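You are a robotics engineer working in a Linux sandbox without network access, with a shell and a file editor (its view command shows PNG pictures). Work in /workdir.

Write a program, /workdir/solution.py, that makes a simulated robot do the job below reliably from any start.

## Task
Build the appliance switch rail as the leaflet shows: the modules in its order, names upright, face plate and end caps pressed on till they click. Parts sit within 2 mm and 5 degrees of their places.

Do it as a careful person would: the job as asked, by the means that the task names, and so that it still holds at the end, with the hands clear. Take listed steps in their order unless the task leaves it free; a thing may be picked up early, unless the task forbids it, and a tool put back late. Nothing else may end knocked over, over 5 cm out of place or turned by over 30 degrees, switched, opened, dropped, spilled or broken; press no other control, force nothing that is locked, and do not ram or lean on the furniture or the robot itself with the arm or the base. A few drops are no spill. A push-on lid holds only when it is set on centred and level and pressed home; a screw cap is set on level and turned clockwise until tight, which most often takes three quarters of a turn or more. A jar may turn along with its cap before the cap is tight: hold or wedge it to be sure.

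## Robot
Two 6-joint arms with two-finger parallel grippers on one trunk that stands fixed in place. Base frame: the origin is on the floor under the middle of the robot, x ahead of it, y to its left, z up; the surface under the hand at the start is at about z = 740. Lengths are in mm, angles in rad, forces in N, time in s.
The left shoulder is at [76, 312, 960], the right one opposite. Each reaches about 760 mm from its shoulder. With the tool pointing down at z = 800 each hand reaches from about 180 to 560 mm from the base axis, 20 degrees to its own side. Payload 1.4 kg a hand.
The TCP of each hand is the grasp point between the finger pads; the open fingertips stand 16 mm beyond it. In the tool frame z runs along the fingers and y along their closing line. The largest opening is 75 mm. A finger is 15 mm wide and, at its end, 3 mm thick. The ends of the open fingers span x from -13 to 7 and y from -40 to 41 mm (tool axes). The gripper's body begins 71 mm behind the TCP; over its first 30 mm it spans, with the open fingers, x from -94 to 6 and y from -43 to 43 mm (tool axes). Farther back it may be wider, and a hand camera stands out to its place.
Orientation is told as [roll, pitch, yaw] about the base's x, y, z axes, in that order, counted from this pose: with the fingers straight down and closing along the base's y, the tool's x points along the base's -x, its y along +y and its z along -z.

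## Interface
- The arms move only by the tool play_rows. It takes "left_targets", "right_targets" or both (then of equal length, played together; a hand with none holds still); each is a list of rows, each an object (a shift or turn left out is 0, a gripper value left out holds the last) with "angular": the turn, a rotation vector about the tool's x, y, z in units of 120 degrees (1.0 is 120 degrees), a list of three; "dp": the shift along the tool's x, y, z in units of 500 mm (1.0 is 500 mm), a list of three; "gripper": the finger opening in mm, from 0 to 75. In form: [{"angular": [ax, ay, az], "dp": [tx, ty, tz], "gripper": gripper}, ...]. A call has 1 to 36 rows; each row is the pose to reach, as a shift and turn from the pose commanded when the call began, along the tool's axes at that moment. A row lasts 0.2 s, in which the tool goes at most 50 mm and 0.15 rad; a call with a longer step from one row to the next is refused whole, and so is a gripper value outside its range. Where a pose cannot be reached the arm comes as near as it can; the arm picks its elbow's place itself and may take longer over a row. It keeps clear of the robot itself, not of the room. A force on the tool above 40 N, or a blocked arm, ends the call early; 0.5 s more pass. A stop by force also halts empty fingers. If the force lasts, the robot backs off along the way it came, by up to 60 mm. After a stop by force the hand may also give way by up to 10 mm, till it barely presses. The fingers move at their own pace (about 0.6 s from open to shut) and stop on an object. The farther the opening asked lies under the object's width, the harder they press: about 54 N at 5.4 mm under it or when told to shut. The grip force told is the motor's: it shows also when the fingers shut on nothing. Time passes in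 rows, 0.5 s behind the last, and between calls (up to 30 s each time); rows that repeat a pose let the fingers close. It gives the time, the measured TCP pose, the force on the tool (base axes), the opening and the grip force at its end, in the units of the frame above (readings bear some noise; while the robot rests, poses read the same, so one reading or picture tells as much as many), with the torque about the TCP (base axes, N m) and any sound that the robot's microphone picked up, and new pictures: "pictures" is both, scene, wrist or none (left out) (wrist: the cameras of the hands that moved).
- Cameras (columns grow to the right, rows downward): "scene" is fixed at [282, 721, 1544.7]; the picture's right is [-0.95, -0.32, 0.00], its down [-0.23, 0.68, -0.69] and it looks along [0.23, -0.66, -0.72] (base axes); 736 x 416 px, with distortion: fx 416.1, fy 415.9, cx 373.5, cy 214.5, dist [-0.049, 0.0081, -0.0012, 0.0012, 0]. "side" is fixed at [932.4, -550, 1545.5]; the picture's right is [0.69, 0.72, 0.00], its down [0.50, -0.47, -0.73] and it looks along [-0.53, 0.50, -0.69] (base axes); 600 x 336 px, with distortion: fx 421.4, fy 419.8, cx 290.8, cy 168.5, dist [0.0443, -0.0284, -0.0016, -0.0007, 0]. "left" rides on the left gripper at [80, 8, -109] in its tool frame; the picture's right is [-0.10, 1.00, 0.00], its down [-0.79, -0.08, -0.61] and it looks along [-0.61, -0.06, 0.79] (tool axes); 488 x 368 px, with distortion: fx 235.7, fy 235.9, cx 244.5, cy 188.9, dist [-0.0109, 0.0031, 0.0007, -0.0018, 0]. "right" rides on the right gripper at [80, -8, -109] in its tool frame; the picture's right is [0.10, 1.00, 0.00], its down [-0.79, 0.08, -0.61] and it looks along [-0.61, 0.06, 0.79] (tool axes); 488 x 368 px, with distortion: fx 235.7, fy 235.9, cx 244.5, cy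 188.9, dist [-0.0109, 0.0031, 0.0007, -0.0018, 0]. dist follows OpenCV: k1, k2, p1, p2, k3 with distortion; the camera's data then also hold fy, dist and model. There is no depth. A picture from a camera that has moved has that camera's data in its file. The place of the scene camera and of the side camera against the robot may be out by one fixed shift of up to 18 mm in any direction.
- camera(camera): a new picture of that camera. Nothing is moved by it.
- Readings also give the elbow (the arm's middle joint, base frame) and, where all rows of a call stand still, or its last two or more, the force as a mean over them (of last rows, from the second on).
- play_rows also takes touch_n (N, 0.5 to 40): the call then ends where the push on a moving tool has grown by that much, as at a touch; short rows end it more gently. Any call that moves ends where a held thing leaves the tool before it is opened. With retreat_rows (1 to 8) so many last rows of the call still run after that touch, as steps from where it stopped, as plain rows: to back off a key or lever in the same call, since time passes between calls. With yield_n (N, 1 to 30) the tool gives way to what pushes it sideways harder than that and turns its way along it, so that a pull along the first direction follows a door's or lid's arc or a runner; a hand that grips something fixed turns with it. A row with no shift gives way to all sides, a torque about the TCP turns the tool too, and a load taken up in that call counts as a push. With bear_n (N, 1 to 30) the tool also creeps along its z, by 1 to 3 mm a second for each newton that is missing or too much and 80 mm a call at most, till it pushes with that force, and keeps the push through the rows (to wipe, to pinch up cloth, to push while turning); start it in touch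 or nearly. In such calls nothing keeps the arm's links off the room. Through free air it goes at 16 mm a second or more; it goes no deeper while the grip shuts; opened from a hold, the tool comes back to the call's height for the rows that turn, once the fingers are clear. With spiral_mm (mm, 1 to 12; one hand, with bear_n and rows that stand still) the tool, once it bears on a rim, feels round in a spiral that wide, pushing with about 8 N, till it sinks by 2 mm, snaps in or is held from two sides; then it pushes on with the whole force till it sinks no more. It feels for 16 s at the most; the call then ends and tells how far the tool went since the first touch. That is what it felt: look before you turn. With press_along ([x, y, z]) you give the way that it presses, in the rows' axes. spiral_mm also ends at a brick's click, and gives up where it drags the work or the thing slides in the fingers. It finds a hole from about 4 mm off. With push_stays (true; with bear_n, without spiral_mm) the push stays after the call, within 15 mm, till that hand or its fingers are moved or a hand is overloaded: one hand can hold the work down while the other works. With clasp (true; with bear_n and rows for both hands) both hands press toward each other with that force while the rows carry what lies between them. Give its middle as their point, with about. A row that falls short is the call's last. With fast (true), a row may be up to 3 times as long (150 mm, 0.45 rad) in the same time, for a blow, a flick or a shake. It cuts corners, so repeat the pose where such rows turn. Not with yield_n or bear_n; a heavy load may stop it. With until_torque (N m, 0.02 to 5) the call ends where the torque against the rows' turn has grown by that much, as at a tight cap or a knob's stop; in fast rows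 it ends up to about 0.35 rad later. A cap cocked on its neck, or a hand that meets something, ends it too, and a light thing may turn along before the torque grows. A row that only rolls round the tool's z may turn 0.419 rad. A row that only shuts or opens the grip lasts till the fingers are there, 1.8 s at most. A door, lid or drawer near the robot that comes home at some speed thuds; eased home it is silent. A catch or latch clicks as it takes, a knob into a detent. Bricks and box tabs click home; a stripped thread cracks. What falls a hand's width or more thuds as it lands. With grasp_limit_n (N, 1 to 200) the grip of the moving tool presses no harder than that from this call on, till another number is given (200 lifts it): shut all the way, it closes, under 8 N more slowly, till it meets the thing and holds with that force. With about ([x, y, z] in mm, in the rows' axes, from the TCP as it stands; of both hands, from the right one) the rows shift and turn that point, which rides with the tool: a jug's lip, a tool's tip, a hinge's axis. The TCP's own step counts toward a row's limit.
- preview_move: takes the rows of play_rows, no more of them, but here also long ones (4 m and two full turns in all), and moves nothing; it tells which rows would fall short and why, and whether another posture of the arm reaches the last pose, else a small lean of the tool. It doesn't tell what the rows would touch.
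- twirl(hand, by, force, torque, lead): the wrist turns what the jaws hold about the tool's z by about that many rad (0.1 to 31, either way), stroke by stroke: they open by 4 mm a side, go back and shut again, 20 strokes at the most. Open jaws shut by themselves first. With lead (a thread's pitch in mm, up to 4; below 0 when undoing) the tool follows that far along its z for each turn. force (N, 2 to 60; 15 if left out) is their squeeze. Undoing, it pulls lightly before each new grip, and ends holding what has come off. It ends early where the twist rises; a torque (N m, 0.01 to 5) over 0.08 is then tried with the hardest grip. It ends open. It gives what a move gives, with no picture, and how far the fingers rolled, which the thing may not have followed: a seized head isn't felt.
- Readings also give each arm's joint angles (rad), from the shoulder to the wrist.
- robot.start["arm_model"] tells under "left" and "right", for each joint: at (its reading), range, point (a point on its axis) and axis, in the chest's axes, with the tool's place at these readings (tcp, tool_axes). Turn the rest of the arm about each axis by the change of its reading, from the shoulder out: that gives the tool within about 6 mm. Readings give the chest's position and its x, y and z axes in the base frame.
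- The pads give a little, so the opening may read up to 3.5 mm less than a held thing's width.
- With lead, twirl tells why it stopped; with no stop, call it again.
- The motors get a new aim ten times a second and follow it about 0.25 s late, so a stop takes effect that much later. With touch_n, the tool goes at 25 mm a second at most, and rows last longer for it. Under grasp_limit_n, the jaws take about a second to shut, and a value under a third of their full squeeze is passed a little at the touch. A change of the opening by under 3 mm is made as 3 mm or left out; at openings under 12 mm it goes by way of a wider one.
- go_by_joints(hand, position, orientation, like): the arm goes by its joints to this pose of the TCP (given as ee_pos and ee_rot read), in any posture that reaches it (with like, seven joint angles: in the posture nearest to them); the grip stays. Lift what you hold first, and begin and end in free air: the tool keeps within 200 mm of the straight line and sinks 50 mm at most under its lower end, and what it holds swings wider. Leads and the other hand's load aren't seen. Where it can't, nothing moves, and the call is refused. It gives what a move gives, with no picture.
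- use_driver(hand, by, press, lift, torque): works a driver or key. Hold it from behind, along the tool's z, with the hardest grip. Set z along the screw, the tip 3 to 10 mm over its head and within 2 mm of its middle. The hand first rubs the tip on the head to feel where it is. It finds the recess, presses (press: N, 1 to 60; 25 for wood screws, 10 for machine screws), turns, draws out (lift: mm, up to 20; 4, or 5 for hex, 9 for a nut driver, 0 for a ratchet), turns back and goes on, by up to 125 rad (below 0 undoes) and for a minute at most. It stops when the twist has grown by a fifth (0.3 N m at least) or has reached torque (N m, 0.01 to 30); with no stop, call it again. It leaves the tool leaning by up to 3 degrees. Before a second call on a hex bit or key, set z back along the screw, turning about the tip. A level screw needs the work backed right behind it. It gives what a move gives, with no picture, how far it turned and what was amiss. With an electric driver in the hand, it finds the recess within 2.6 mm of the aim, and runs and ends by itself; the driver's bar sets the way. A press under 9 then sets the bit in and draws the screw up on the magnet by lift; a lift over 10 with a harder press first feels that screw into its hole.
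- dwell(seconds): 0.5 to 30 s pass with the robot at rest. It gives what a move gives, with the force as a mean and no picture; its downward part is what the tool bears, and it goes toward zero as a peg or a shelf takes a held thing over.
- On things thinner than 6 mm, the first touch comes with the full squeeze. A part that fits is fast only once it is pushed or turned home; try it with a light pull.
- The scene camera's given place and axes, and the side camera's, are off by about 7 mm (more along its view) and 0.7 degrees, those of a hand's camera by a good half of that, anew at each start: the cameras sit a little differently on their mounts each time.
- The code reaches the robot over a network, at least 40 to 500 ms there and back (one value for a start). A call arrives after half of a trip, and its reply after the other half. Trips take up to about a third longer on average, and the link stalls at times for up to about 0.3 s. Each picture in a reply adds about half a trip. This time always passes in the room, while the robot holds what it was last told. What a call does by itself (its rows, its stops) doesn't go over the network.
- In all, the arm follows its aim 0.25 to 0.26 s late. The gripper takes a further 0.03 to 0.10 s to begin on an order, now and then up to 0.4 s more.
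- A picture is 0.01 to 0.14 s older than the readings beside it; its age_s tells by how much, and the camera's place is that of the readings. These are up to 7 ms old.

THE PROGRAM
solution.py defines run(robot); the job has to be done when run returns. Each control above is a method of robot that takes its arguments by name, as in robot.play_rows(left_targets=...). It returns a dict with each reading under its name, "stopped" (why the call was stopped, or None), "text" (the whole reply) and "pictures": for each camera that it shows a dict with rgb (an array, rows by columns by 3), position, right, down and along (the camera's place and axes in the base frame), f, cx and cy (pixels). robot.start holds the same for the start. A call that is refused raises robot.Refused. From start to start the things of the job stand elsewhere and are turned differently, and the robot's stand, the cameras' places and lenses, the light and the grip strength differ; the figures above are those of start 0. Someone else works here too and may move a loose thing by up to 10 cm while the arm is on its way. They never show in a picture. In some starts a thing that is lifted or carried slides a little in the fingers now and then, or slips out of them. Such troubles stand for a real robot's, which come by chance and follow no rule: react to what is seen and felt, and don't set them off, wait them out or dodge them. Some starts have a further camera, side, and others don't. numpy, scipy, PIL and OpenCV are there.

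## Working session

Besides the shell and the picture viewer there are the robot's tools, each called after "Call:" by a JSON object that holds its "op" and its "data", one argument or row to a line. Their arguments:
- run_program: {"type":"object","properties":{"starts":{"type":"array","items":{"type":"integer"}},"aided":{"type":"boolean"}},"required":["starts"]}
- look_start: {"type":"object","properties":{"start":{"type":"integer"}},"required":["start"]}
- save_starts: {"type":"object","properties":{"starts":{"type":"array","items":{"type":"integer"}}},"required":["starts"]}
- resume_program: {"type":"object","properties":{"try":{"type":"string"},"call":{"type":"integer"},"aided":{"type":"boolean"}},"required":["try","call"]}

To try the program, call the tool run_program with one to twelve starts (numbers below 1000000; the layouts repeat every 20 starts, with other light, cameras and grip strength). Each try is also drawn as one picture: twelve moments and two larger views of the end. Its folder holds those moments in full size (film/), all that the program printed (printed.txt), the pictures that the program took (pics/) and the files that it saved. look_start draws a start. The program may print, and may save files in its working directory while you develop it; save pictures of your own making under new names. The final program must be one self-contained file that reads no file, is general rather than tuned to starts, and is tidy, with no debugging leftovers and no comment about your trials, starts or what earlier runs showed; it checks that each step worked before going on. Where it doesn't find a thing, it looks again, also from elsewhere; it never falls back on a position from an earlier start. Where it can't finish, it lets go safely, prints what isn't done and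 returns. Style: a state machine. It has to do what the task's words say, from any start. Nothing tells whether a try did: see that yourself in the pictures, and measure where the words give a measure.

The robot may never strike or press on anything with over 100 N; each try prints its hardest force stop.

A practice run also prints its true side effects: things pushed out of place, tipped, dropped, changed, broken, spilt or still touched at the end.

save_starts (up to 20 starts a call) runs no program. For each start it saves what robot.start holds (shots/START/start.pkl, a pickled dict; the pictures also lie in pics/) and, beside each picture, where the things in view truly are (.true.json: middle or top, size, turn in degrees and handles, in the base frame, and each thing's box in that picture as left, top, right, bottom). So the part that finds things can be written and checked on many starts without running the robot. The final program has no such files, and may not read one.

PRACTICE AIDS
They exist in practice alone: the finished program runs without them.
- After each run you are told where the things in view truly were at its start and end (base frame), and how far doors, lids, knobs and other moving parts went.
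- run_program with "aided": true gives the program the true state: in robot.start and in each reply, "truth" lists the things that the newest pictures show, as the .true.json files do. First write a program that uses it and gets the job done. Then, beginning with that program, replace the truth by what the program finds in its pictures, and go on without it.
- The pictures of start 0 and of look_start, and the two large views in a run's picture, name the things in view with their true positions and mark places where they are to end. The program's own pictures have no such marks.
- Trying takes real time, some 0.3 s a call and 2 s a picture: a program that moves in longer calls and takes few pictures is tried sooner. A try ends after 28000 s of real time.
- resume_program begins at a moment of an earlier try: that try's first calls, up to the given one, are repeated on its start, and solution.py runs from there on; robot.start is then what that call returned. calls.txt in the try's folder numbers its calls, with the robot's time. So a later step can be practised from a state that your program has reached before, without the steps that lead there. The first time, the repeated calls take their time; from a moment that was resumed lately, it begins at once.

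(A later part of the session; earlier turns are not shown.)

Call:
{"op": "run_program", "data": {
  "starts": [1000,1001,1002,1003,1004,1005,1006,1007,1008,1009]
}}

```text
start 1000: the program ran to its end; ended at 481 s after 291 calls; force stops 0; side effects: none; picture: runs/037_start1000/film.png
truly, at the start (base frame, mm): module grid middle [571.0, 45.0, 768.0], turned -90.0 degrees; red hob module middle [493.0, -225.0, 774.0], turned -90.0 degrees; white fuse module middle [493.0, 250.0, 774.0], turned -90.0 degrees; blue fridge module middle [568.0, 415.0, 774.0], turned -90.0 degrees; white fuse module middle [493.0, 380.0, 774.0], turned -90.0 degrees; yellow hood module middle [493.0, 315.0, 774.0], turned -90.0 degrees; white fuse module middle [568.0, -325.0, 774.0], turned -90.0 degrees; green washer module middle [493.0, -160.0, 774.0], turned -90.0 degrees; white fuse module middle [493.0, -290.0, 774.0], turned -90.0 degrees; face plate middle [656.0, 45.0, 767.0], turned -90.0 degrees; end cap middle [493.0, 445.0, 766.0], turned -90.0 degrees; end cap middle [493.0, -355.0, 766.0], turned -90.0 degrees
truly, at the end (base frame, mm): module grid middle [484.0, 45.0, 786.0], turned -90.0 degrees; red hob module middle [483.0, 143.0, 788.0], turned -90.0 degrees; white fuse module middle [483.0, 59.0, 788.0], turned -90.0 degrees; blue fridge module middle [483.0, 87.0, 788.0], turned -90.0 degrees; white fuse module middle [483.0, 115.0, 788.0], turned -90.0 degrees; yellow hood module middle [483.0, 31.0, 788.0], turned -90.0 degrees; white fuse module middle [484.0, -53.0, 788.0], turned -90.0 degrees; green washer module middle [484.0, -25.0, 788.0], turned -90.0 degrees; white fuse module middle [484.0, 3.0, 788.0], turned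 -90.0 degrees; face plate middle [484.0, 45.0, 793.0], turned -90.0 degrees; end cap middle [483.0, 183.0, 790.0], turned -89.0 degrees; end cap middle [484.0, -93.0, 790.0], turned -91.0 degrees; aluminium trough middle [484.0, 56.0, 769.0], turned -90.0 degrees; switch kit board middle [568.0, 45.0, 751.0], turned -90.0 degrees
truly, parts that move: laser bracket slides from 0 (shut) to 160 (open) mm: -0 at the start, -0 to -0 on the way, -0 at the end; laser pole crank turns from 0 (shut) to 2880 (open) degrees: -0 at the start, -0 to -0 on the way, -0 at the end
Setback: the left hand doesn't get into place with the grid
The rail is built.

start 1001: the program ran to its end; ended at 615 s after 344 calls; force stops 0; side effects: none; picture: runs/037_start1001/film.png
truly, at the start (base frame, mm): module grid middle [571.0, 45.0, 768.0], turned -90.0 degrees; red hob module middle [493.0, -225.0, 774.0], turned -90.0 degrees; white fuse module middle [493.0, 250.0, 774.0], turned -90.0 degrees; blue fridge module middle [568.0, 415.0, 774.0], turned -90.0 degrees; white fuse module middle [493.0, 380.0, 774.0], turned -90.0 degrees; yellow hood module middle [493.0, 315.0, 774.0], turned -90.0 degrees; white fuse module middle [568.0, -325.0, 774.0], turned -90.0 degrees; green washer module middle [493.0, -160.0, 774.0], turned -90.0 degrees; white fuse module middle [493.0, -290.0, 774.0], turned -90.0 degrees; face plate middle [656.0, 45.0, 767.0], turned -90.0 degrees; end cap middle [493.0, 445.0, 766.0], turned -90.0 degrees; end cap middle [493.0, -355.0, 766.0], turned -90.0 degrees; aluminium trough middle [484.0, 56.0, 769.0], turned -90.0 degrees; switch kit board middle [568.0, 45.0, 751.0], turned -90.0 degrees
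truly, at the end (base frame, mm): module grid middle [483.0, 45.0, 786.0], turned -90.0 degrees; red hob module middle [483.0, 143.0, 788.0], turned -90.0 degrees; white fuse module middle [483.0, 59.0, 788.0], turned -90.0 degrees; blue fridge module middle [483.0, 87.0, 788.0], turned -90.0 degrees; white fuse module middle [483.0, 115.0, 788.0], turned -90.0 degrees; yellow hood module middle [483.0, 31.0, 788.0], turned -90.0 degrees; white fuse module middle [483.0, -53.0, 788.0], turned -90.0 degrees; green washer module middle [483.0, -25.0, 788.0], turned -90.0 degrees; white fuse module middle [483.0, 3.0, 788.0], turned -90.0 degrees; face plate middle [483.0, 46.0, 793.0], turned -90.0 degrees; end cap middle [483.0, 184.0, 790.0], turned -90.0 degrees; end cap middle [483.0, -92.0, 790.0], turned -90.0 degrees; aluminium trough middle [483.0, 56.0, 769.0], turned -90.0 degrees; switch kit board middle [568.0, 45.0, 751.0], turned -90.0 degrees
truly, parts that move: laser bracket slides from 0 (shut) to 160 (open) mm: -0 at the start, -0 to -0 on the way, -0 at the end; laser pole crank turns from 0 (shut) to 2880 (open) degrees: -0 at the start, -0 to -0 on the way, -0 at the end
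Setback: the left hand doesn't get into place with the blue module
Setback: the green module isn't where it was
The rail is built.

start 1002: the program ran to its end; ended at 501 s after 299 calls; force stops 0; side effects: none; picture: runs/037_start1002/film.png
truly, at the start (base frame, mm): module grid middle [571.0, 45.0, 768.0], turned -90.0 degrees; red hob module middle [493.0, -225.0, 774.0], turned -90.0 degrees; white fuse module middle [493.0, 250.0, 774.0], turned -90.0 degrees; blue fridge module middle [568.0, 415.0, 774.0], turned -90.0 degrees; white fuse module middle [493.0, 380.0, 774.0], turned -90.0 degrees; yellow hood module middle [493.0, 315.0, 774.0], turned -90.0 degrees; white fuse module middle [568.0, -325.0, 774.0], turned -90.0 degrees; green washer module middle [493.0, -160.0, 774.0], turned -90.0 degrees; white fuse module middle [493.0, -290.0, 774.0], turned -90.0 degrees; face plate middle [656.0, 45.0, 767.0], turned -90.0 degrees; end cap middle [493.0, 445.0, 766.0], turned -90.0 degrees; end cap middle [493.0, -355.0, 766.0], turned -90.0 degrees; aluminium trough middle [484.0, 56.0, 769.0], turned -90.0 degrees; switch kit board middle [568.0, 45.0, 751.0], turned -90.0 degrees
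truly, at the end (base frame, mm): module grid middle [484.0, 45.0, 786.0], turned -90.0 degrees; red hob module middle [484.0, 143.0, 788.0], turned -90.0 degrees; white fuse module middle [484.0, 60.0, 788.0], turned -90.0 degrees; blue fridge module middle [484.0, 88.0, 788.0], turned -90.0 degrees; white fuse module middle [484.0, 115.0, 788.0], turned -90.0 degrees; yellow hood module middle [484.0, 32.0, 788.0], turned -90.0 degrees; white fuse module middle [484.0, -52.0, 788.0], turned -90.0 degrees; green washer module middle [484.0, -24.0, 788.0], turned -90.0 degrees; white fuse module middle [484.0, 4.0, 788.0], turned -90.0 degrees; face plate middle [484.0, 46.0, 793.0], turned -90.0 degrees; end cap middle [484.0, 184.0, 790.0], turned -89.0 degrees; end cap middle [484.0, -92.0, 790.0], turned -91.0 degrees; aluminium trough middle [484.0, 56.0, 769.0], turned -90.0 degrees; switch kit board middle [568.0, 45.0, 751.0], turned -90.0 degrees
truly, parts that move: laser bracket slides from 0 (shut) to 160 (open) mm: -0 at the start, -0 to -0 on the way, -0 at the end; laser pole crank turns from 0 (shut) to 2880 (open) degrees: -0 at the start, -0 to -0 on the way, -0 at the end
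Setback: the left arm was stopped: stopped in row 6 (left hand): the held thing left the tool; the commanded pose is now the measured one
The rail is built.

start 1003: the program ran to its end; ended at 517 s after 332 calls; force stops 0; side effects: none; picture: runs/037_start1003/film.png
truly, at the start (base frame, mm): module grid middle [571.0, 45.0, 768.0], turned -90.0 degrees; red hob module middle [493.0, -225.0, 774.0], turned -90.0 degrees; white fuse module middle [493.0, 250.0, 774.0], turned -90.0 degrees; blue fridge module middle [568.0, 415.0, 774.0], turned -90.0 degrees; white fuse module middle [493.0, 380.0, 774.0], turned -90.0 degrees; yellow hood module middle [493.0, 315.0, 774.0], turned -90.0 degrees; white fuse module middle [568.0, -325.0, 774.0], turned -90.0 degrees; green washer module middle [493.0, -160.0, 774.0], turned -90.0 degrees; white fuse module middle [493.0, -290.0, 774.0], turned -90.0 degrees; face plate middle [656.0, 45.0, 767.0], turned -90.0 degrees; end cap middle [493.0, 445.0, 766.0], turned -90.0 degrees; end cap middle [493.0, -355.0, 766.0], turned -90.0 degrees
truly, at the end (base frame, mm): module grid middle [484.0, 45.0, 786.0], turned -90.0 degrees; red hob module middle [484.0, 143.0, 788.0], turned -90.0 degrees; white fuse module middle [484.0, 59.0, 788.0], turned -90.0 degrees; blue fridge module middle [484.0, 87.0, 788.0], turned -90.0 degrees; white fuse module middle [484.0, 115.0, 788.0], turned -90.0 degrees; yellow hood module middle [484.0, 31.0, 788.0], turned -90.0 degrees; white fuse module middle [484.0, -53.0, 788.0], turned -90.0 degrees; green washer module middle [484.0, -25.0, 788.0], turned -90.0 degrees; white fuse module middle [484.0, 3.0, 788.0], turned -90.0 degrees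; face plate middle [484.0, 46.0, 793.0], turned -90.0 degrees; end cap middle [484.0, 184.0, 790.0], turned -89.0 degrees; end cap middle [484.0, -92.0, 790.0], turned -91.0 degrees; aluminium trough middle [484.0, 56.0, 769.0], turned -90.0 degrees; switch kit board middle [568.0, 45.0, 751.0], turned -90.0 degrees
truly, parts that move: laser bracket slides from 0 (shut) to 160 (open) mm: -0 at the start, -0 to -0 on the way, -0 at the end; laser pole crank turns from 0 (shut) to 2880 (open) degrees: -0 at the start, -0 to -0 on the way, -0 at the end
The rail is built.

start 1004: the program ran to its end; ended at 590 s after 308 calls; force stops 0; side effects: none; picture: runs/037_start1004/film.png
truly, at the start (base frame, mm): module grid middle [571.0, 45.0, 768.0], turned -90.0 degrees; red hob module middle [493.0, -225.0, 774.0], turned -90.0 degrees; white fuse module middle [493.0, 250.0, 774.0], turned -90.0 degrees; blue fridge module middle [568.0, 415.0, 774.0], turned -90.0 degrees; white fuse module middle [493.0, 380.0, 774.0], turned -90.0 degrees; yellow hood module middle [493.0, 315.0, 774.0], turned -90.0 degrees; white fuse module middle [568.0, -325.0, 774.0], turned -90.0 degrees; green washer module middle [493.0, -160.0, 774.0], turned -90.0 degrees; white fuse module middle [493.0, -290.0, 774.0], turned -90.0 degrees; face plate middle [656.0, 45.0, 767.0], turned -90.0 degrees; end cap middle [493.0, 445.0, 766.0], turned -90.0 degrees; end cap middle [493.0, -355.0, 766.0], turned -90.0 degrees
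truly, at the end (base frame, mm): module grid middle [484.0, 45.0, 786.0], turned -90.0 degrees; red hob module middle [483.0, 143.0, 788.0], turned -90.0 degrees; white fuse module middle [483.0, 59.0, 788.0], turned -90.0 degrees; blue fridge module middle [483.0, 87.0, 788.0], turned -90.0 degrees; white fuse module middle [483.0, 115.0, 788.0], turned -90.0 degrees; yellow hood module middle [483.0, 31.0, 788.0], turned -90.0 degrees; white fuse module middle [484.0, -53.0, 788.0], turned -90.0 degrees; green washer module middle [483.0, -25.0, 788.0], turned -90.0 degrees; white fuse module middle [483.0, 3.0, 788.0], turned -90.0 degrees; face plate middle [484.0, 45.0, 793.0], turned -90.0 degrees; end cap middle [483.0, 183.0, 790.0], turned -90.0 degrees; end cap middle [484.0, -93.0, 790.0], turned -90.0 degrees; aluminium trough middle [484.0, 56.0, 769.0], turned -90.0 degrees; switch kit board middle [568.0, 45.0, 751.0], turned -90.0 degrees
truly, parts that move: laser bracket slides from 0 (shut) to 160 (open) mm: -0 at the start, -0 to -0 on the way, -0 at the end; laser pole crank turns from 0 (shut) to 2880 (open) degrees: -0 at the start, -0 to -0 on the way, -0 at the end
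The rail is built.

start 1005: the program ran to its end; ended at 505 s after 306 calls; force stops 0; side effects: none; picture: runs/037_start1005/film.png
truly, at the start (base frame, mm): module grid middle [571.0, 45.0, 768.0], turned -90.0 degrees; red hob module middle [493.0, -225.0, 774.0], turned -90.0 degrees; white fuse module middle [493.0, 250.0, 774.0], turned -90.0 degrees; blue fridge module middle [568.0, 415.0, 774.0], turned -90.0 degrees; white fuse module middle [493.0, 380.0, 774.0], turned -90.0 degrees; yellow hood module middle [493.0, 315.0, 774.0], turned -90.0 degrees; white fuse module middle [568.0, -325.0, 774.0], turned -90.0 degrees; green washer module middle [493.0, -160.0, 774.0], turned -90.0 degrees; white fuse module middle [493.0, -290.0, 774.0], turned -90.0 degrees; face plate middle [656.0, 45.0, 767.0], turned -90.0 degrees; end cap middle [493.0, 445.0, 766.0], turned -90.0 degrees; end cap middle [493.0, -355.0, 766.0], turned -90.0 degrees; aluminium trough middle [484.0, 56.0, 769.0], turned -90.0 degrees; switch kit board middle [568.0, 45.0, 751.0], turned -90.0 degrees
truly, at the end (base frame, mm): module grid middle [484.0, 44.0, 786.0], turned -90.0 degrees; red hob module middle [484.0, 142.0, 788.0], turned -90.0 degrees; white fuse module middle [484.0, 58.0, 788.0], turned -90.0 degrees; blue fridge module middle [484.0, 86.0, 788.0], turned -90.0 degrees; white fuse module middle [484.0, 114.0, 788.0], turned -90.0 degrees; yellow hood module middle [484.0, 30.0, 788.0], turned -90.0 degrees; white fuse module middle [484.0, -54.0, 788.0], turned -90.0 degrees; green washer module middle [484.0, -26.0, 788.0], turned -90.0 degrees; white fuse module middle [484.0, 2.0, 788.0], turned -90.0 degrees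; face plate middle [484.0, 45.0, 793.0], turned -90.0 degrees; end cap middle [484.0, 183.0, 790.0], turned -91.0 degrees; end cap middle [484.0, -93.0, 790.0], turned -90.0 degrees; aluminium trough middle [484.0, 55.0, 769.0], turned -90.0 degrees; switch kit board middle [568.0, 45.0, 751.0], turned -90.0 degrees
truly, parts that move: laser bracket slides from 0 (shut) to 160 (open) mm: -0 at the start, -0 to -0 on the way, -0 at the end; laser pole crank turns from 0 (shut) to 2880 (open) degrees: -0 at the start, -0 to -0 on the way, -0 at the end
The rail is built.

start 1006: the program ran to its end; ended at 608 s after 299 calls; force stops 0; side effects: none; picture: runs/037_start1006/film.png
truly, at the start (base frame, mm): module grid middle [571.0, 45.0, 768.0], turned -90.0 degrees; red hob module middle [493.0, -225.0, 774.0], turned -90.0 degrees; white fuse module middle [493.0, 250.0, 774.0], turned -90.0 degrees; blue fridge module middle [568.0, 415.0, 774.0], turned -90.0 degrees; white fuse module middle [493.0, 380.0, 774.0], turned -90.0 degrees; yellow hood module middle [493.0, 315.0, 774.0], turned -90.0 degrees; white fuse module middle [568.0, -325.0, 774.0], turned -90.0 degrees; green washer module middle [493.0, -160.0, 774.0], turned -90.0 degrees; white fuse module middle [493.0, -290.0, 774.0], turned -90.0 degrees; face plate middle [656.0, 45.0, 767.0], turned -90.0 degrees; end cap middle [493.0, 445.0, 766.0], turned -90.0 degrees; end cap middle [493.0, -355.0, 766.0], turned -90.0 degrees
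truly, at the end (base frame, mm): module grid middle [484.0, 44.0, 786.0], turned -90.0 degrees; red hob module middle [484.0, 142.0, 788.0], turned -90.0 degrees; white fuse module middle [484.0, 58.0, 788.0], turned -90.0 degrees; blue fridge module middle [484.0, 86.0, 788.0], turned -90.0 degrees; white fuse module middle [484.0, 114.0, 788.0], turned -90.0 degrees; yellow hood module middle [484.0, 30.0, 788.0], turned -90.0 degrees; white fuse module middle [484.0, -54.0, 788.0], turned -90.0 degrees; green washer module middle [484.0, -26.0, 788.0], turned -90.0 degrees; white fuse module middle [484.0, 2.0, 788.0], turned -90.0 degrees; face plate middle [484.0, 44.0, 793.0], turned -90.0 degrees; end cap middle [484.0, 182.0, 790.0], turned -90.0 degrees; end cap middle [484.0, -94.0, 791.0], turned -90.0 degrees; aluminium trough middle [484.0, 55.0, 769.0], turned -90.0 degrees; switch kit board middle [568.0, 45.0, 751.0], turned -90.0 degrees
truly, parts that move: laser bracket slides from 0 (shut) to 160 (open) mm: -0 at the start, -0 to -0 on the way, -0 at the end; laser pole crank turns from 0 (shut) to 2880 (open) degrees: -0 at the start, -0 to -0 on the way, -0 at the end
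The rail is built.

start 1007: the program ran to its end; ended at 551 s after 313 calls; force stops 0; side effects: none; picture: runs/037_start1007/film.png
truly, at the start (base frame, mm): module grid middle [571.0, 45.0, 768.0], turned -90.0 degrees; red hob module middle [493.0, -225.0, 774.0], turned -90.0 degrees; white fuse module middle [493.0, 250.0, 774.0], turned -90.0 degrees; blue fridge module middle [568.0, 415.0, 774.0], turned -90.0 degrees; white fuse module middle [493.0, 380.0, 774.0], turned -90.0 degrees; yellow hood module middle [493.0, 315.0, 774.0], turned -90.0 degrees; white fuse module middle [568.0, -325.0, 774.0], turned -90.0 degrees; green washer module middle [493.0, -160.0, 774.0], turned -90.0 degrees; white fuse module middle [493.0, -290.0, 774.0], turned -90.0 degrees; face plate middle [656.0, 45.0, 767.0], turned -90.0 degrees; end cap middle [493.0, 445.0, 766.0], turned -90.0 degrees; end cap middle [493.0, -355.0, 766.0], turned -90.0 degrees; aluminium trough middle [484.0, 56.0, 769.0], turned -90.0 degrees; switch kit board middle [568.0, 45.0, 751.0], turned -90.0 degrees
truly, at the end (base frame, mm): module grid middle [483.0, 45.0, 786.0], turned -90.0 degrees; red hob module middle [483.0, 143.0, 788.0], turned -90.0 degrees; white fuse module middle [483.0, 59.0, 788.0], turned -90.0 degrees; blue fridge module middle [483.0, 87.0, 788.0], turned -90.0 degrees; white fuse module middle [483.0, 115.0, 788.0], turned -90.0 degrees; yellow hood module middle [483.0, 31.0, 788.0], turned -90.0 degrees; white fuse module middle [483.0, -53.0, 788.0], turned -90.0 degrees; green washer module middle [483.0, -25.0, 788.0], turned -90.0 degrees; white fuse module middle [483.0, 3.0, 788.0], turned -90.0 degrees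; face plate middle [483.0, 45.0, 793.0], turned -90.0 degrees; end cap middle [483.0, 183.0, 791.0], turned -90.0 degrees; end cap middle [483.0, -93.0, 790.0], turned -91.0 degrees; aluminium trough middle [483.0, 56.0, 769.0], turned -90.0 degrees; switch kit board middle [568.0, 45.0, 751.0], turned -90.0 degrees
truly, parts that move: laser bracket slides from 0 (shut) to 160 (open) mm: -0 at the start, -0 to -0 on the way, -0 at the end; laser pole crank turns from 0 (shut) to 2880 (open) degrees: -0 at the start, -0 to -0 on the way, -0 at the end
Setback: the left hand doesn't get into place with the blue module
Setback: the green module isn't where it was
The rail is built.

start 1008: the program ran to its end; ended at 540 s after 343 calls; force stops 0; side effects: none; picture: runs/037_start1008/film.png
truly, at the start (base frame, mm): module grid middle [571.0, 45.0, 768.0], turned -90.0 degrees; red hob module middle [493.0, -225.0, 774.0], turned -90.0 degrees; white fuse module middle [493.0, 250.0, 774.0], turned -90.0 degrees; blue fridge module middle [568.0, 415.0, 774.0], turned -90.0 degrees; white fuse module middle [493.0, 380.0, 774.0], turned -90.0 degrees; yellow hood module middle [493.0, 315.0, 774.0], turned -90.0 degrees; white fuse module middle [568.0, -325.0, 774.0], turned -90.0 degrees; green washer module middle [493.0, -160.0, 774.0], turned -90.0 degrees; white fuse module middle [493.0, -290.0, 774.0], turned -90.0 degrees; face plate middle [656.0, 45.0, 767.0], turned -90.0 degrees; end cap middle [493.0, 445.0, 766.0], turned -90.0 degrees; end cap middle [493.0, -355.0, 766.0], turned -90.0 degrees
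truly, at the end (base frame, mm): module grid middle [484.0, 45.0, 786.0], turned -90.0 degrees; red hob module middle [484.0, 144.0, 788.0], turned -90.0 degrees; white fuse module middle [484.0, 60.0, 788.0], turned -90.0 degrees; blue fridge module middle [484.0, 88.0, 788.0], turned -90.0 degrees; white fuse module middle [484.0, 116.0, 788.0], turned -90.0 degrees; yellow hood module middle [484.0, 32.0, 788.0], turned -90.0 degrees; white fuse module middle [484.0, 4.0, 788.0], turned -90.0 degrees; green washer module middle [484.0, -24.0, 788.0], turned -90.0 degrees; white fuse module middle [484.0, -52.0, 788.0], turned -90.0 degrees; face plate middle [484.0, 45.0, 793.0], turned -90.0 degrees; end cap middle [484.0, 183.0, 790.0], turned -90.0 degrees; end cap middle [484.0, -93.0, 790.0], turned -91.0 degrees; aluminium trough middle [484.0, 56.0, 769.0], turned -90.0 degrees; switch kit board middle [568.0, 45.0, 751.0], turned -90.0 degrees
truly, parts that move: laser bracket slides from 0 (shut) to 160 (open) mm: -0 at the start, -0 to -0 on the way, -0 at the end; laser pole crank turns from 0 (shut) to 2880 (open) degrees: -0 at the start, -0 to -0 on the way, -0 at the end
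Setback: the left arm was stopped: stopped in row 6 (left hand): the held thing left the tool; the commanded pose is now the measured one
Setback: the fuse isn't where it was
The rail is built.

start 1009: the program ran to its end; ended at 528 s after 320 calls; force stops 0; side effects: none; picture: runs/037_start1009/film.png
truly, at the start (base frame, mm): module grid middle [571.0, 45.0, 768.0], turned -90.0 degrees; red hob module middle [493.0, -225.0, 774.0], turned -90.0 degrees; white fuse module middle [493.0, 250.0, 774.0], turned -90.0 degrees; blue fridge module middle [568.0, 415.0, 774.0], turned -90.0 degrees; white fuse module middle [493.0, 380.0, 774.0], turned -90.0 degrees; yellow hood module middle [493.0, 315.0, 774.0], turned -90.0 degrees; white fuse module middle [568.0, -325.0, 774.0], turned -90.0 degrees; green washer module middle [493.0, -160.0, 774.0], turned -90.0 degrees; white fuse module middle [493.0, -290.0, 774.0], turned -90.0 degrees; face plate middle [656.0, 45.0, 767.0], turned -90.0 degrees; end cap middle [493.0, 445.0, 766.0], turned -90.0 degrees; end cap middle [493.0, -355.0, 766.0], turned -90.0 degrees; aluminium trough middle [484.0, 56.0, 769.0], turned -90.0 degrees; switch kit board middle [568.0, 45.0, 751.0], turned -90.0 degrees
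truly, at the end (base frame, mm): module grid middle [484.0, 45.0, 786.0], turned -90.0 degrees; red hob module middle [484.0, 143.0, 788.0], turned -90.0 degrees; white fuse module middle [484.0, 59.0, 788.0], turned -90.0 degrees; blue fridge module middle [484.0, 87.0, 788.0], turned -90.0 degrees; white fuse module middle [484.0, 115.0, 788.0], turned -90.0 degrees; yellow hood module middle [484.0, 31.0, 788.0], turned -90.0 degrees; white fuse module middle [484.0, -53.0, 788.0], turned -90.0 degrees; green washer module middle [484.0, -25.0, 788.0], turned -90.0 degrees; white fuse module middle [484.0, 3.0, 788.0], turned -90.0 degrees; face plate middle [484.0, 45.0, 793.0], turned -90.0 degrees; end cap middle [484.0, 183.0, 790.0], turned -90.0 degrees; end cap middle [484.0, -93.0, 790.0], turned -90.0 degrees; aluminium trough middle [484.0, 56.0, 769.0], turned -90.0 degrees; switch kit board middle [568.0, 45.0, 751.0], turned -90.0 degrees
truly, parts that move: laser bracket slides from 0 (shut) to 160 (open) mm: -0 at the start, -0 to -0 on the way, -0 at the end; laser pole crank turns from 0 (shut) to 2880 (open) degrees: -0 at the start, -0 to -0 on the way, -0 at the end
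The rail is built.
```

View /workdir/runs/037_start1008/film.png

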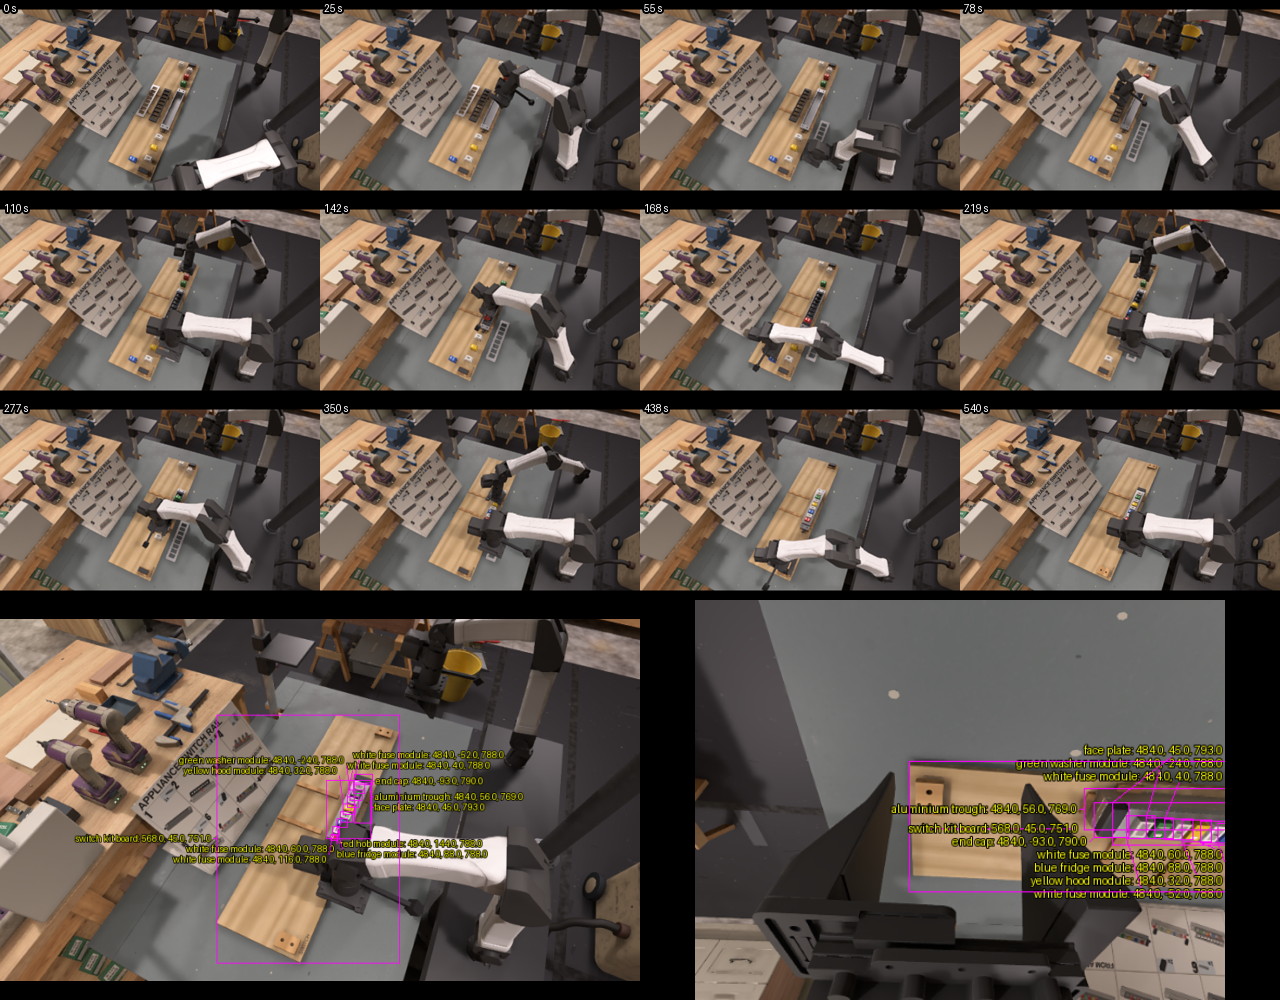

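Call:
{"op": "run_program", "data": {
  "starts": [1010,1011,1012,1013,1014,1015,1016,1017,1018,1019]
}}

```text
start 1010: the program ran to its end; ended at 498 s after 290 calls; force stops 0; side effects: none; picture: runs/038_start1010/film.png
truly, at the start (base frame, mm): module grid middle [571.0, 45.0, 768.0], turned -90.0 degrees; red hob module middle [493.0, -225.0, 774.0], turned -90.0 degrees; white fuse module middle [493.0, 250.0, 774.0], turned -90.0 degrees; blue fridge module middle [568.0, 415.0, 774.0], turned -90.0 degrees; white fuse module middle [493.0, 380.0, 774.0], turned -90.0 degrees; yellow hood module middle [493.0, 315.0, 774.0], turned -90.0 degrees; white fuse module middle [568.0, -325.0, 774.0], turned -90.0 degrees; green washer module middle [493.0, -160.0, 774.0], turned -90.0 degrees; white fuse module middle [493.0, -290.0, 774.0], turned -90.0 degrees; face plate middle [656.0, 45.0, 767.0], turned -90.0 degrees; end cap middle [493.0, 445.0, 766.0], turned -90.0 degrees; end cap middle [493.0, -355.0, 766.0], turned -90.0 degrees
truly, at the end (base frame, mm): module grid middle [484.0, 45.0, 786.0], turned -90.0 degrees; red hob module middle [484.0, 143.0, 788.0], turned -90.0 degrees; white fuse module middle [484.0, 59.0, 788.0], turned -90.0 degrees; blue fridge module middle [484.0, 87.0, 788.0], turned -90.0 degrees; white fuse module middle [484.0, 115.0, 788.0], turned -90.0 degrees; yellow hood module middle [484.0, 31.0, 788.0], turned -90.0 degrees; white fuse module middle [484.0, -53.0, 788.0], turned -90.0 degrees; green washer module middle [484.0, -25.0, 788.0], turned -90.0 degrees; white fuse module middle [484.0, 3.0, 788.0], turned -90.0 degrees; face plate middle [484.0, 45.0, 793.0],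 turned -90.0 degrees; end cap middle [484.0, 183.0, 790.0], turned -90.0 degrees; end cap middle [484.0, -93.0, 790.0], turned -91.0 degrees; aluminium trough middle [484.0, 56.0, 769.0], turned -90.0 degrees; switch kit board middle [568.0, 45.0, 751.0], turned -90.0 degrees
truly, parts that move: laser bracket slides from 0 (shut) to 160 (open) mm: -0 at the start, -0 to -0 on the way, -0 at the end; laser pole crank turns from 0 (shut) to 2880 (open) degrees: -0 at the start, -0 to -0 on the way, -0 at the end
Setback: the red module isn't where it was
The rail is built.

start 1011: the program ran to its end; ended at 513 s after 288 calls; force stops 0; side effects: none; picture: runs/038_start1011/film.png
truly, at the start (base frame, mm): module grid middle [571.0, 45.0, 768.0], turned -90.0 degrees; red hob module middle [493.0, -225.0, 774.0], turned -90.0 degrees; white fuse module middle [493.0, 250.0, 774.0], turned -90.0 degrees; blue fridge module middle [568.0, 415.0, 774.0], turned -90.0 degrees; white fuse module middle [493.0, 380.0, 774.0], turned -90.0 degrees; yellow hood module middle [493.0, 315.0, 774.0], turned -90.0 degrees; white fuse module middle [568.0, -325.0, 774.0], turned -90.0 degrees; green washer module middle [493.0, -160.0, 774.0], turned -90.0 degrees; white fuse module middle [493.0, -290.0, 774.0], turned -90.0 degrees; face plate middle [656.0, 45.0, 767.0], turned -90.0 degrees; end cap middle [493.0, 445.0, 766.0], turned -90.0 degrees; end cap middle [493.0, -355.0, 766.0], turned -90.0 degrees; aluminium trough middle [484.0, 56.0, 769.0], turned -90.0 degrees; switch kit board middle [568.0, 45.0, 751.0], turned -90.0 degrees
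truly, at the end (base frame, mm): module grid middle [484.0, 45.0, 786.0], turned -90.0 degrees; red hob module middle [484.0, 143.0, 788.0], turned -90.0 degrees; white fuse module middle [484.0, 59.0, 788.0], turned -90.0 degrees; blue fridge module middle [484.0, 87.0, 788.0], turned -90.0 degrees; white fuse module middle [484.0, 115.0, 788.0], turned -90.0 degrees; yellow hood module middle [484.0, 31.0, 788.0], turned -90.0 degrees; white fuse module middle [484.0, -53.0, 788.0], turned -90.0 degrees; green washer module middle [484.0, -25.0, 788.0], turned -90.0 degrees; white fuse module middle [484.0, 3.0, 788.0], turned -90.0 degrees; face plate middle [484.0, 45.0, 793.0], turned -90.0 degrees; end cap middle [484.0, 183.0, 790.0], turned -90.0 degrees; end cap middle [484.0, -93.0, 790.0], turned -90.0 degrees; aluminium trough middle [484.0, 56.0, 769.0], turned -90.0 degrees; switch kit board middle [568.0, 45.0, 751.0], turned -90.0 degrees
truly, parts that move: laser bracket slides from 0 (shut) to 160 (open) mm: -0 at the start, -0 to -0 on the way, -0 at the end; laser pole crank turns from 0 (shut) to 2880 (open) degrees: -0 at the start, -0 to -0 on the way, -0 at the end
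The rail is built.

start 1012: the program ran to its end; ended at 507 s after 302 calls; force stops 0; side effects: none; picture: runs/038_start1012/film.png
truly, at the start (base frame, mm): module grid middle [571.0, 45.0, 768.0], turned -90.0 degrees; red hob module middle [493.0, -225.0, 774.0], turned -90.0 degrees; white fuse module middle [493.0, 250.0, 774.0], turned -90.0 degrees; blue fridge module middle [568.0, 415.0, 774.0], turned -90.0 degrees; white fuse module middle [493.0, 380.0, 774.0], turned -90.0 degrees; yellow hood module middle [493.0, 315.0, 774.0], turned -90.0 degrees; white fuse module middle [568.0, -325.0, 774.0], turned -90.0 degrees; green washer module middle [493.0, -160.0, 774.0], turned -90.0 degrees; white fuse module middle [493.0, -290.0, 774.0], turned -90.0 degrees; face plate middle [656.0, 45.0, 767.0], turned -90.0 degrees; end cap middle [493.0, 445.0, 766.0], turned -90.0 degrees; end cap middle [493.0, -355.0, 766.0], turned -90.0 degrees; aluminium trough middle [484.0, 56.0, 769.0], turned -90.0 degrees; switch kit board middle [568.0, 45.0, 751.0], turned -90.0 degrees
truly, at the end (base frame, mm): module grid middle [483.0, 44.0, 786.0], turned -90.0 degrees; red hob module middle [483.0, 142.0, 788.0], turned -90.0 degrees; white fuse module middle [483.0, 114.0, 788.0], turned -90.0 degrees; blue fridge module middle [483.0, 86.0, 788.0], turned -90.0 degrees; white fuse module middle [483.0, 58.0, 788.0], turned -90.0 degrees; yellow hood module middle [483.0, 30.0, 788.0], turned -90.0 degrees; white fuse module middle [483.0, -54.0, 788.0], turned -90.0 degrees; green washer module middle [483.0, -26.0, 788.0], turned -90.0 degrees; white fuse module middle [483.0, 2.0, 788.0], turned -90.0 degrees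; face plate middle [483.0, 45.0, 793.0], turned -90.0 degrees; end cap middle [483.0, 183.0, 790.0], turned -90.0 degrees; end cap middle [483.0, -93.0, 790.0], turned -91.0 degrees; aluminium trough middle [483.0, 55.0, 769.0], turned -90.0 degrees; switch kit board middle [568.0, 45.0, 751.0], turned -90.0 degrees
truly, parts that move: laser bracket slides from 0 (shut) to 160 (open) mm: -0 at the start, -0 to -0 on the way, -0 at the end; laser pole crank turns from 0 (shut) to 2880 (open) degrees: -0 at the start, -0 to -0 on the way, -0 at the end
Setback: the green module isn't where it was
The rail is built.

start 1013: the program ran to its end; ended at 569 s after 351 calls; force stops 0; side effects: none; picture: runs/038_start1013/film.png
truly, at the start (base frame, mm): module grid middle [571.0, 45.0, 768.0], turned -90.0 degrees; red hob module middle [493.0, -225.0, 774.0], turned -90.0 degrees; white fuse module middle [493.0, 250.0, 774.0], turned -90.0 degrees; blue fridge module middle [568.0, 415.0, 774.0], turned -90.0 degrees; white fuse module middle [493.0, 380.0, 774.0], turned -90.0 degrees; yellow hood module middle [493.0, 315.0, 774.0], turned -90.0 degrees; white fuse module middle [568.0, -325.0, 774.0], turned -90.0 degrees; green washer module middle [493.0, -160.0, 774.0], turned -90.0 degrees; white fuse module middle [493.0, -290.0, 774.0], turned -90.0 degrees; face plate middle [656.0, 45.0, 767.0], turned -90.0 degrees; end cap middle [493.0, 445.0, 766.0], turned -90.0 degrees; end cap middle [493.0, -355.0, 766.0], turned -90.0 degrees; aluminium trough middle [484.0, 56.0, 769.0], turned -90.0 degrees; switch kit board middle [568.0, 45.0, 751.0], turned -90.0 degrees
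truly, at the end (base frame, mm): module grid middle [484.0, 45.0, 786.0], turned -90.0 degrees; red hob module middle [483.0, 143.0, 788.0], turned -90.0 degrees; white fuse module middle [483.0, 59.0, 788.0], turned -90.0 degrees; blue fridge module middle [483.0, 87.0, 788.0], turned -90.0 degrees; white fuse module middle [483.0, 116.0, 788.0], turned -90.0 degrees; yellow hood module middle [483.0, 31.0, 788.0], turned -90.0 degrees; white fuse module middle [483.0, -53.0, 788.0], turned -90.0 degrees; green washer module middle [483.0, -25.0, 788.0], turned -90.0 degrees; white fuse module middle [483.0, 3.0, 788.0], turned -90.0 degrees; face plate middle [483.0, 45.0, 793.0], turned -90.0 degrees; end cap middle [483.0, 183.0, 790.0], turned -90.0 degrees; end cap middle [483.0, -93.0, 790.0], turned -90.0 degrees; aluminium trough middle [483.0, 55.0, 769.0], turned -90.0 degrees; switch kit board middle [568.0, 45.0, 751.0], turned -90.0 degrees
truly, parts that move: laser bracket slides from 0 (shut) to 160 (open) mm: -0 at the start, -0 to -0 on the way, -0 at the end; laser pole crank turns from 0 (shut) to 2880 (open) degrees: -0 at the start, -0 to -0 on the way, -0 at the end
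Setback: the left hand doesn't get into place with the face plate
The rail is built.

start 1014: the program ran to its end; ended at 590 s after 331 calls; force stops 0; side effects: none; picture: runs/038_start1014/film.png
truly, at the start (base frame, mm): module grid middle [571.0, 45.0, 768.0], turned -90.0 degrees; red hob module middle [493.0, -225.0, 774.0], turned -90.0 degrees; white fuse module middle [493.0, 250.0, 774.0], turned -90.0 degrees; blue fridge module middle [568.0, 415.0, 774.0], turned -90.0 degrees; white fuse module middle [493.0, 380.0, 774.0], turned -90.0 degrees; yellow hood module middle [493.0, 315.0, 774.0], turned -90.0 degrees; white fuse module middle [568.0, -325.0, 774.0], turned -90.0 degrees; green washer module middle [493.0, -160.0, 774.0], turned -90.0 degrees; white fuse module middle [493.0, -290.0, 774.0], turned -90.0 degrees; face plate middle [656.0, 45.0, 767.0], turned -90.0 degrees; end cap middle [493.0, 445.0, 766.0], turned -90.0 degrees; end cap middle [493.0, -355.0, 766.0], turned -90.0 degrees; aluminium trough middle [484.0, 56.0, 769.0], turned -90.0 degrees; switch kit board middle [568.0, 45.0, 751.0], turned -90.0 degrees
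truly, at the end (base frame, mm): module grid middle [484.0, 45.0, 786.0], turned -90.0 degrees; red hob module middle [483.0, 143.0, 788.0], turned -90.0 degrees; white fuse module middle [483.0, 115.0, 788.0], turned -90.0 degrees; blue fridge module middle [483.0, 87.0, 788.0], turned -90.0 degrees; white fuse module middle [483.0, 59.0, 788.0], turned -90.0 degrees; yellow hood module middle [483.0, 31.0, 788.0], turned -90.0 degrees; white fuse module middle [484.0, -53.0, 788.0], turned -90.0 degrees; green washer module middle [483.0, -25.0, 788.0], turned -90.0 degrees; white fuse module middle [483.0, 3.0, 788.0], turned -90.0 degrees; face plate middle [484.0, 46.0, 793.0], turned -90.0 degrees; end cap middle [484.0, 184.0, 790.0], turned -90.0 degrees; end cap middle [484.0, -92.0, 790.0], turned -90.0 degrees; aluminium trough middle [484.0, 56.0, 769.0], turned -90.0 degrees; switch kit board middle [568.0, 45.0, 751.0], turned -90.0 degrees
truly, parts that move: laser bracket slides from 0 (shut) to 160 (open) mm: -0 at the start, -0 to -0 on the way, -0 at the end; laser pole crank turns from 0 (shut) to 2880 (open) degrees: -0 at the start, -0 to -0 on the way, -0 at the end
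Setback: the left arm was stopped: stopped in row 20 (left hand): the held thing left the tool; the commanded pose is now the measured one
Setback: the right hand doesn't get into place with the red module
Setback: the left arm was stopped: stopped in row 6 (left hand): the held thing left the tool; the commanded pose is now the measured one
Setback: the fuse isn't where it was
The rail is built.

start 1015: the program ran to its end; ended at 593 s after 304 calls; force stops 0; side effects: none; picture: runs/038_start1015/film.png
truly, at the start (base frame, mm): module grid middle [571.0, 45.0, 768.0], turned -90.0 degrees; red hob module middle [493.0, -225.0, 774.0], turned -90.0 degrees; white fuse module middle [493.0, 250.0, 774.0], turned -90.0 degrees; blue fridge module middle [568.0, 415.0, 774.0], turned -90.0 degrees; white fuse module middle [493.0, 380.0, 774.0], turned -90.0 degrees; yellow hood module middle [493.0, 315.0, 774.0], turned -90.0 degrees; white fuse module middle [568.0, -325.0, 774.0], turned -90.0 degrees; green washer module middle [493.0, -160.0, 774.0], turned -90.0 degrees; white fuse module middle [493.0, -290.0, 774.0], turned -90.0 degrees; face plate middle [656.0, 45.0, 767.0], turned -90.0 degrees; end cap middle [493.0, 445.0, 766.0], turned -90.0 degrees; end cap middle [493.0, -355.0, 766.0], turned -90.0 degrees
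truly, at the end (base frame, mm): module grid middle [484.0, 45.0, 786.0], turned -90.0 degrees; red hob module middle [483.0, 143.0, 788.0], turned -90.0 degrees; white fuse module middle [483.0, 59.0, 788.0], turned -90.0 degrees; blue fridge module middle [483.0, 87.0, 788.0], turned -90.0 degrees; white fuse module middle [483.0, 115.0, 788.0], turned -90.0 degrees; yellow hood module middle [483.0, 31.0, 788.0], turned -90.0 degrees; white fuse module middle [483.0, -53.0, 788.0], turned -90.0 degrees; green washer module middle [483.0, -25.0, 788.0], turned -90.0 degrees; white fuse module middle [483.0, 3.0, 788.0], turned -90.0 degrees; face plate middle [483.0, 45.0, 793.0], turned -90.0 degrees; end cap middle [483.0, 183.0, 790.0], turned -89.0 degrees; end cap middle [483.0, -93.0, 790.0], turned -90.0 degrees; aluminium trough middle [483.0, 55.0, 769.0], turned -90.0 degrees; switch kit board middle [568.0, 45.0, 751.0], turned -90.0 degrees
truly, parts that move: laser bracket slides from 0 (shut) to 160 (open) mm: -0 at the start, -0 to -0 on the way, -0 at the end; laser pole crank turns from 0 (shut) to 2880 (open) degrees: -0 at the start, -0 to -0 on the way, -0 at the end
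The rail is built.

start 1016: the program ran to its end; ended at 466 s after 277 calls; force stops 0; side effects: none; picture: runs/038_start1016/film.png
truly, at the start (base frame, mm): module grid middle [571.0, 45.0, 768.0], turned -90.0 degrees; red hob module middle [493.0, -225.0, 774.0], turned -90.0 degrees; white fuse module middle [493.0, 250.0, 774.0], turned -90.0 degrees; blue fridge module middle [568.0, 415.0, 774.0], turned -90.0 degrees; white fuse module middle [493.0, 380.0, 774.0], turned -90.0 degrees; yellow hood module middle [493.0, 315.0, 774.0], turned -90.0 degrees; white fuse module middle [568.0, -325.0, 774.0], turned -90.0 degrees; green washer module middle [493.0, -160.0, 774.0], turned -90.0 degrees; white fuse module middle [493.0, -290.0, 774.0], turned -90.0 degrees; face plate middle [656.0, 45.0, 767.0], turned -90.0 degrees; end cap middle [493.0, 445.0, 766.0], turned -90.0 degrees; end cap middle [493.0, -355.0, 766.0], turned -90.0 degrees; aluminium trough middle [484.0, 56.0, 769.0], turned -90.0 degrees; switch kit board middle [568.0, 45.0, 751.0], turned -90.0 degrees
truly, at the end (base frame, mm): module grid middle [484.0, 45.0, 786.0], turned -90.0 degrees; red hob module middle [484.0, 143.0, 788.0], turned -90.0 degrees; white fuse module middle [484.0, 59.0, 788.0], turned -90.0 degrees; blue fridge module middle [484.0, 87.0, 788.0], turned -90.0 degrees; white fuse module middle [484.0, 115.0, 788.0], turned -90.0 degrees; yellow hood module middle [484.0, 31.0, 788.0], turned -90.0 degrees; white fuse module middle [484.0, -53.0, 788.0], turned -90.0 degrees; green washer module middle [484.0, -25.0, 788.0], turned -90.0 degrees; white fuse module middle [484.0, 3.0, 788.0], turned -90.0 degrees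; face plate middle [484.0, 46.0, 793.0], turned -90.0 degrees; end cap middle [484.0, 184.0, 791.0], turned -90.0 degrees; end cap middle [484.0, -92.0, 790.0], turned -90.0 degrees; aluminium trough middle [484.0, 56.0, 769.0], turned -90.0 degrees; switch kit board middle [568.0, 45.0, 751.0], turned -90.0 degrees
truly, parts that move: laser bracket slides from 0 (shut) to 160 (open) mm: -0 at the start, -0 to -0 on the way, -0 at the end; laser pole crank turns from 0 (shut) to 2880 (open) degrees: -0 at the start, -0 to -0 on the way, -0 at the end
The rail is built. Not seen clearly in place: end cap.

start 1017: the program ran to its end; ended at 709 s after 332 calls; force stops 0; side effects: none; picture: runs/038_start1017/film.png
truly, at the start (base frame, mm): module grid middle [571.0, 45.0, 768.0], turned -90.0 degrees; red hob module middle [493.0, -225.0, 774.0], turned -90.0 degrees; white fuse module middle [493.0, 250.0, 774.0], turned -90.0 degrees; blue fridge module middle [568.0, 415.0, 774.0], turned -90.0 degrees; white fuse module middle [493.0, 380.0, 774.0], turned -90.0 degrees; yellow hood module middle [493.0, 315.0, 774.0], turned -90.0 degrees; white fuse module middle [568.0, -325.0, 774.0], turned -90.0 degrees; green washer module middle [493.0, -160.0, 774.0], turned -90.0 degrees; white fuse module middle [493.0, -290.0, 774.0], turned -90.0 degrees; face plate middle [656.0, 45.0, 767.0], turned -90.0 degrees; end cap middle [493.0, 445.0, 766.0], turned -90.0 degrees; end cap middle [493.0, -355.0, 766.0], turned -90.0 degrees; aluminium trough middle [484.0, 56.0, 769.0], turned -90.0 degrees; switch kit board middle [568.0, 45.0, 751.0], turned -90.0 degrees
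truly, at the end (base frame, mm): module grid middle [484.0, 45.0, 786.0], turned -90.0 degrees; red hob module middle [484.0, 144.0, 788.0], turned -90.0 degrees; white fuse module middle [484.0, 60.0, 788.0], turned -90.0 degrees; blue fridge module middle [484.0, 88.0, 788.0], turned -90.0 degrees; white fuse module middle [484.0, 116.0, 788.0], turned -90.0 degrees; yellow hood module middle [484.0, 32.0, 788.0], turned -90.0 degrees; white fuse module middle [484.0, -52.0, 788.0], turned -90.0 degrees; green washer module middle [484.0, -24.0, 788.0], turned -90.0 degrees; white fuse module middle [484.0, 4.0, 788.0], turned -90.0 degrees; face plate middle [484.0, 46.0, 793.0], turned -90.0 degrees; end cap middle [484.0, 184.0, 790.0], turned -89.0 degrees; end cap middle [484.0, -92.0, 790.0], turned -91.0 degrees; aluminium trough middle [484.0, 56.0, 769.0], turned -90.0 degrees; switch kit board middle [568.0, 45.0, 751.0], turned -90.0 degrees
truly, parts that move: laser bracket slides from 0 (shut) to 160 (open) mm: -0 at the start, -0 to -0 on the way, -0 at the end; laser pole crank turns from 0 (shut) to 2880 (open) degrees: -0 at the start, -0 to -0 on the way, -0 at the end
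Setback: the fuse isn't where it was
The rail is built.

start 1018: the program ran to its end; ended at 648 s after 352 calls; force stops 0; side effects: none; picture: runs/038_start1018/film.png
truly, at the start (base frame, mm): module grid middle [571.0, 45.0, 768.0], turned -90.0 degrees; red hob module middle [493.0, -225.0, 774.0], turned -90.0 degrees; white fuse module middle [493.0, 250.0, 774.0], turned -90.0 degrees; blue fridge module middle [568.0, 415.0, 774.0], turned -90.0 degrees; white fuse module middle [493.0, 380.0, 774.0], turned -90.0 degrees; yellow hood module middle [493.0, 315.0, 774.0], turned -90.0 degrees; white fuse module middle [568.0, -325.0, 774.0], turned -90.0 degrees; green washer module middle [493.0, -160.0, 774.0], turned -90.0 degrees; white fuse module middle [493.0, -290.0, 774.0], turned -90.0 degrees; face plate middle [656.0, 45.0, 767.0], turned -90.0 degrees; end cap middle [493.0, 445.0, 766.0], turned -90.0 degrees; end cap middle [493.0, -355.0, 766.0], turned -90.0 degrees; aluminium trough middle [484.0, 56.0, 769.0], turned -90.0 degrees; switch kit board middle [568.0, 45.0, 751.0], turned -90.0 degrees
truly, at the end (base frame, mm): module grid middle [484.0, 45.0, 786.0], turned -90.0 degrees; red hob module middle [484.0, 143.0, 788.0], turned -90.0 degrees; white fuse module middle [484.0, 59.0, 788.0], turned -90.0 degrees; blue fridge module middle [484.0, 87.0, 788.0], turned -90.0 degrees; white fuse module middle [484.0, 115.0, 788.0], turned -90.0 degrees; yellow hood module middle [484.0, 31.0, 788.0], turned -90.0 degrees; white fuse module middle [484.0, -53.0, 788.0], turned -90.0 degrees; green washer module middle [484.0, -25.0, 788.0], turned -90.0 degrees; white fuse module middle [484.0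, 3.0, 788.0], turned -90.0 degrees; face plate middle [484.0, 45.0, 793.0], turned -90.0 degrees; end cap middle [484.0, 183.0, 790.0], turned -90.0 degrees; end cap middle [484.0, -93.0, 790.0], turned -90.0 degrees; aluminium trough middle [484.0, 56.0, 769.0], turned -90.0 degrees; switch kit board middle [568.0, 45.0, 751.0], turned -90.0 degrees
truly, parts that move: laser bracket slides from 0 (shut) to 160 (open) mm: -0 at the start, -0 to -0 on the way, -0 at the end; laser pole crank turns from 0 (shut) to 2880 (open) degrees: -0 at the start, -0 to -0 on the way, -0 at the end
Setback: the end cap didn't go in
The rail is built.

start 1019: the program ran to its end; ended at 502 s after 306 calls; force stops 0; side effects: none; picture: runs/038_start1019/film.png
truly, at the start (base frame, mm): module grid middle [571.0, 45.0, 768.0], turned -90.0 degrees; red hob module middle [493.0, -225.0, 774.0], turned -90.0 degrees; white fuse module middle [493.0, 250.0, 774.0], turned -90.0 degrees; blue fridge module middle [568.0, 415.0, 774.0], turned -90.0 degrees; white fuse module middle [493.0, 380.0, 774.0], turned -90.0 degrees; yellow hood module middle [493.0, 315.0, 774.0], turned -90.0 degrees; white fuse module middle [568.0, -325.0, 774.0], turned -90.0 degrees; green washer module middle [493.0, -160.0, 774.0], turned -90.0 degrees; white fuse module middle [493.0, -290.0, 774.0], turned -90.0 degrees; face plate middle [656.0, 45.0, 767.0], turned -90.0 degrees; end cap middle [493.0, 445.0, 766.0], turned -90.0 degrees; end cap middle [493.0, -355.0, 766.0], turned -90.0 degrees
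truly, at the end (base frame, mm): module grid middle [484.0, 45.0, 786.0], turned -90.0 degrees; red hob module middle [484.0, 143.0, 788.0], turned -90.0 degrees; white fuse module middle [484.0, 59.0, 788.0], turned -90.0 degrees; blue fridge module middle [484.0, 87.0, 788.0], turned -90.0 degrees; white fuse module middle [484.0, 115.0, 788.0], turned -90.0 degrees; yellow hood module middle [484.0, 31.0, 788.0], turned -90.0 degrees; white fuse module middle [484.0, -53.0, 788.0], turned -90.0 degrees; green washer module middle [484.0, -25.0, 788.0], turned -90.0 degrees; white fuse module middle [484.0, 3.0, 788.0], turned -90.0 degrees; face plate middle [484.0, 45.0, 793.0], turned -90.0 degrees; end cap middle [484.0, 183.0, 790.0], turned -90.0 degrees; end cap middle [484.0, -93.0, 790.0], turned -90.0 degrees; aluminium trough middle [484.0, 56.0, 769.0], turned -90.0 degrees; switch kit board middle [568.0, 45.0, 751.0], turned -90.0 degrees
truly, parts that move: laser bracket slides from 0 (shut) to 160 (open) mm: -0 at the start, -0 to -0 on the way, -0 at the end; laser pole crank turns from 0 (shut) to 2880 (open) degrees: -0 at the start, -0 to -0 on the way, -0 at the end
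The rail is built.
```

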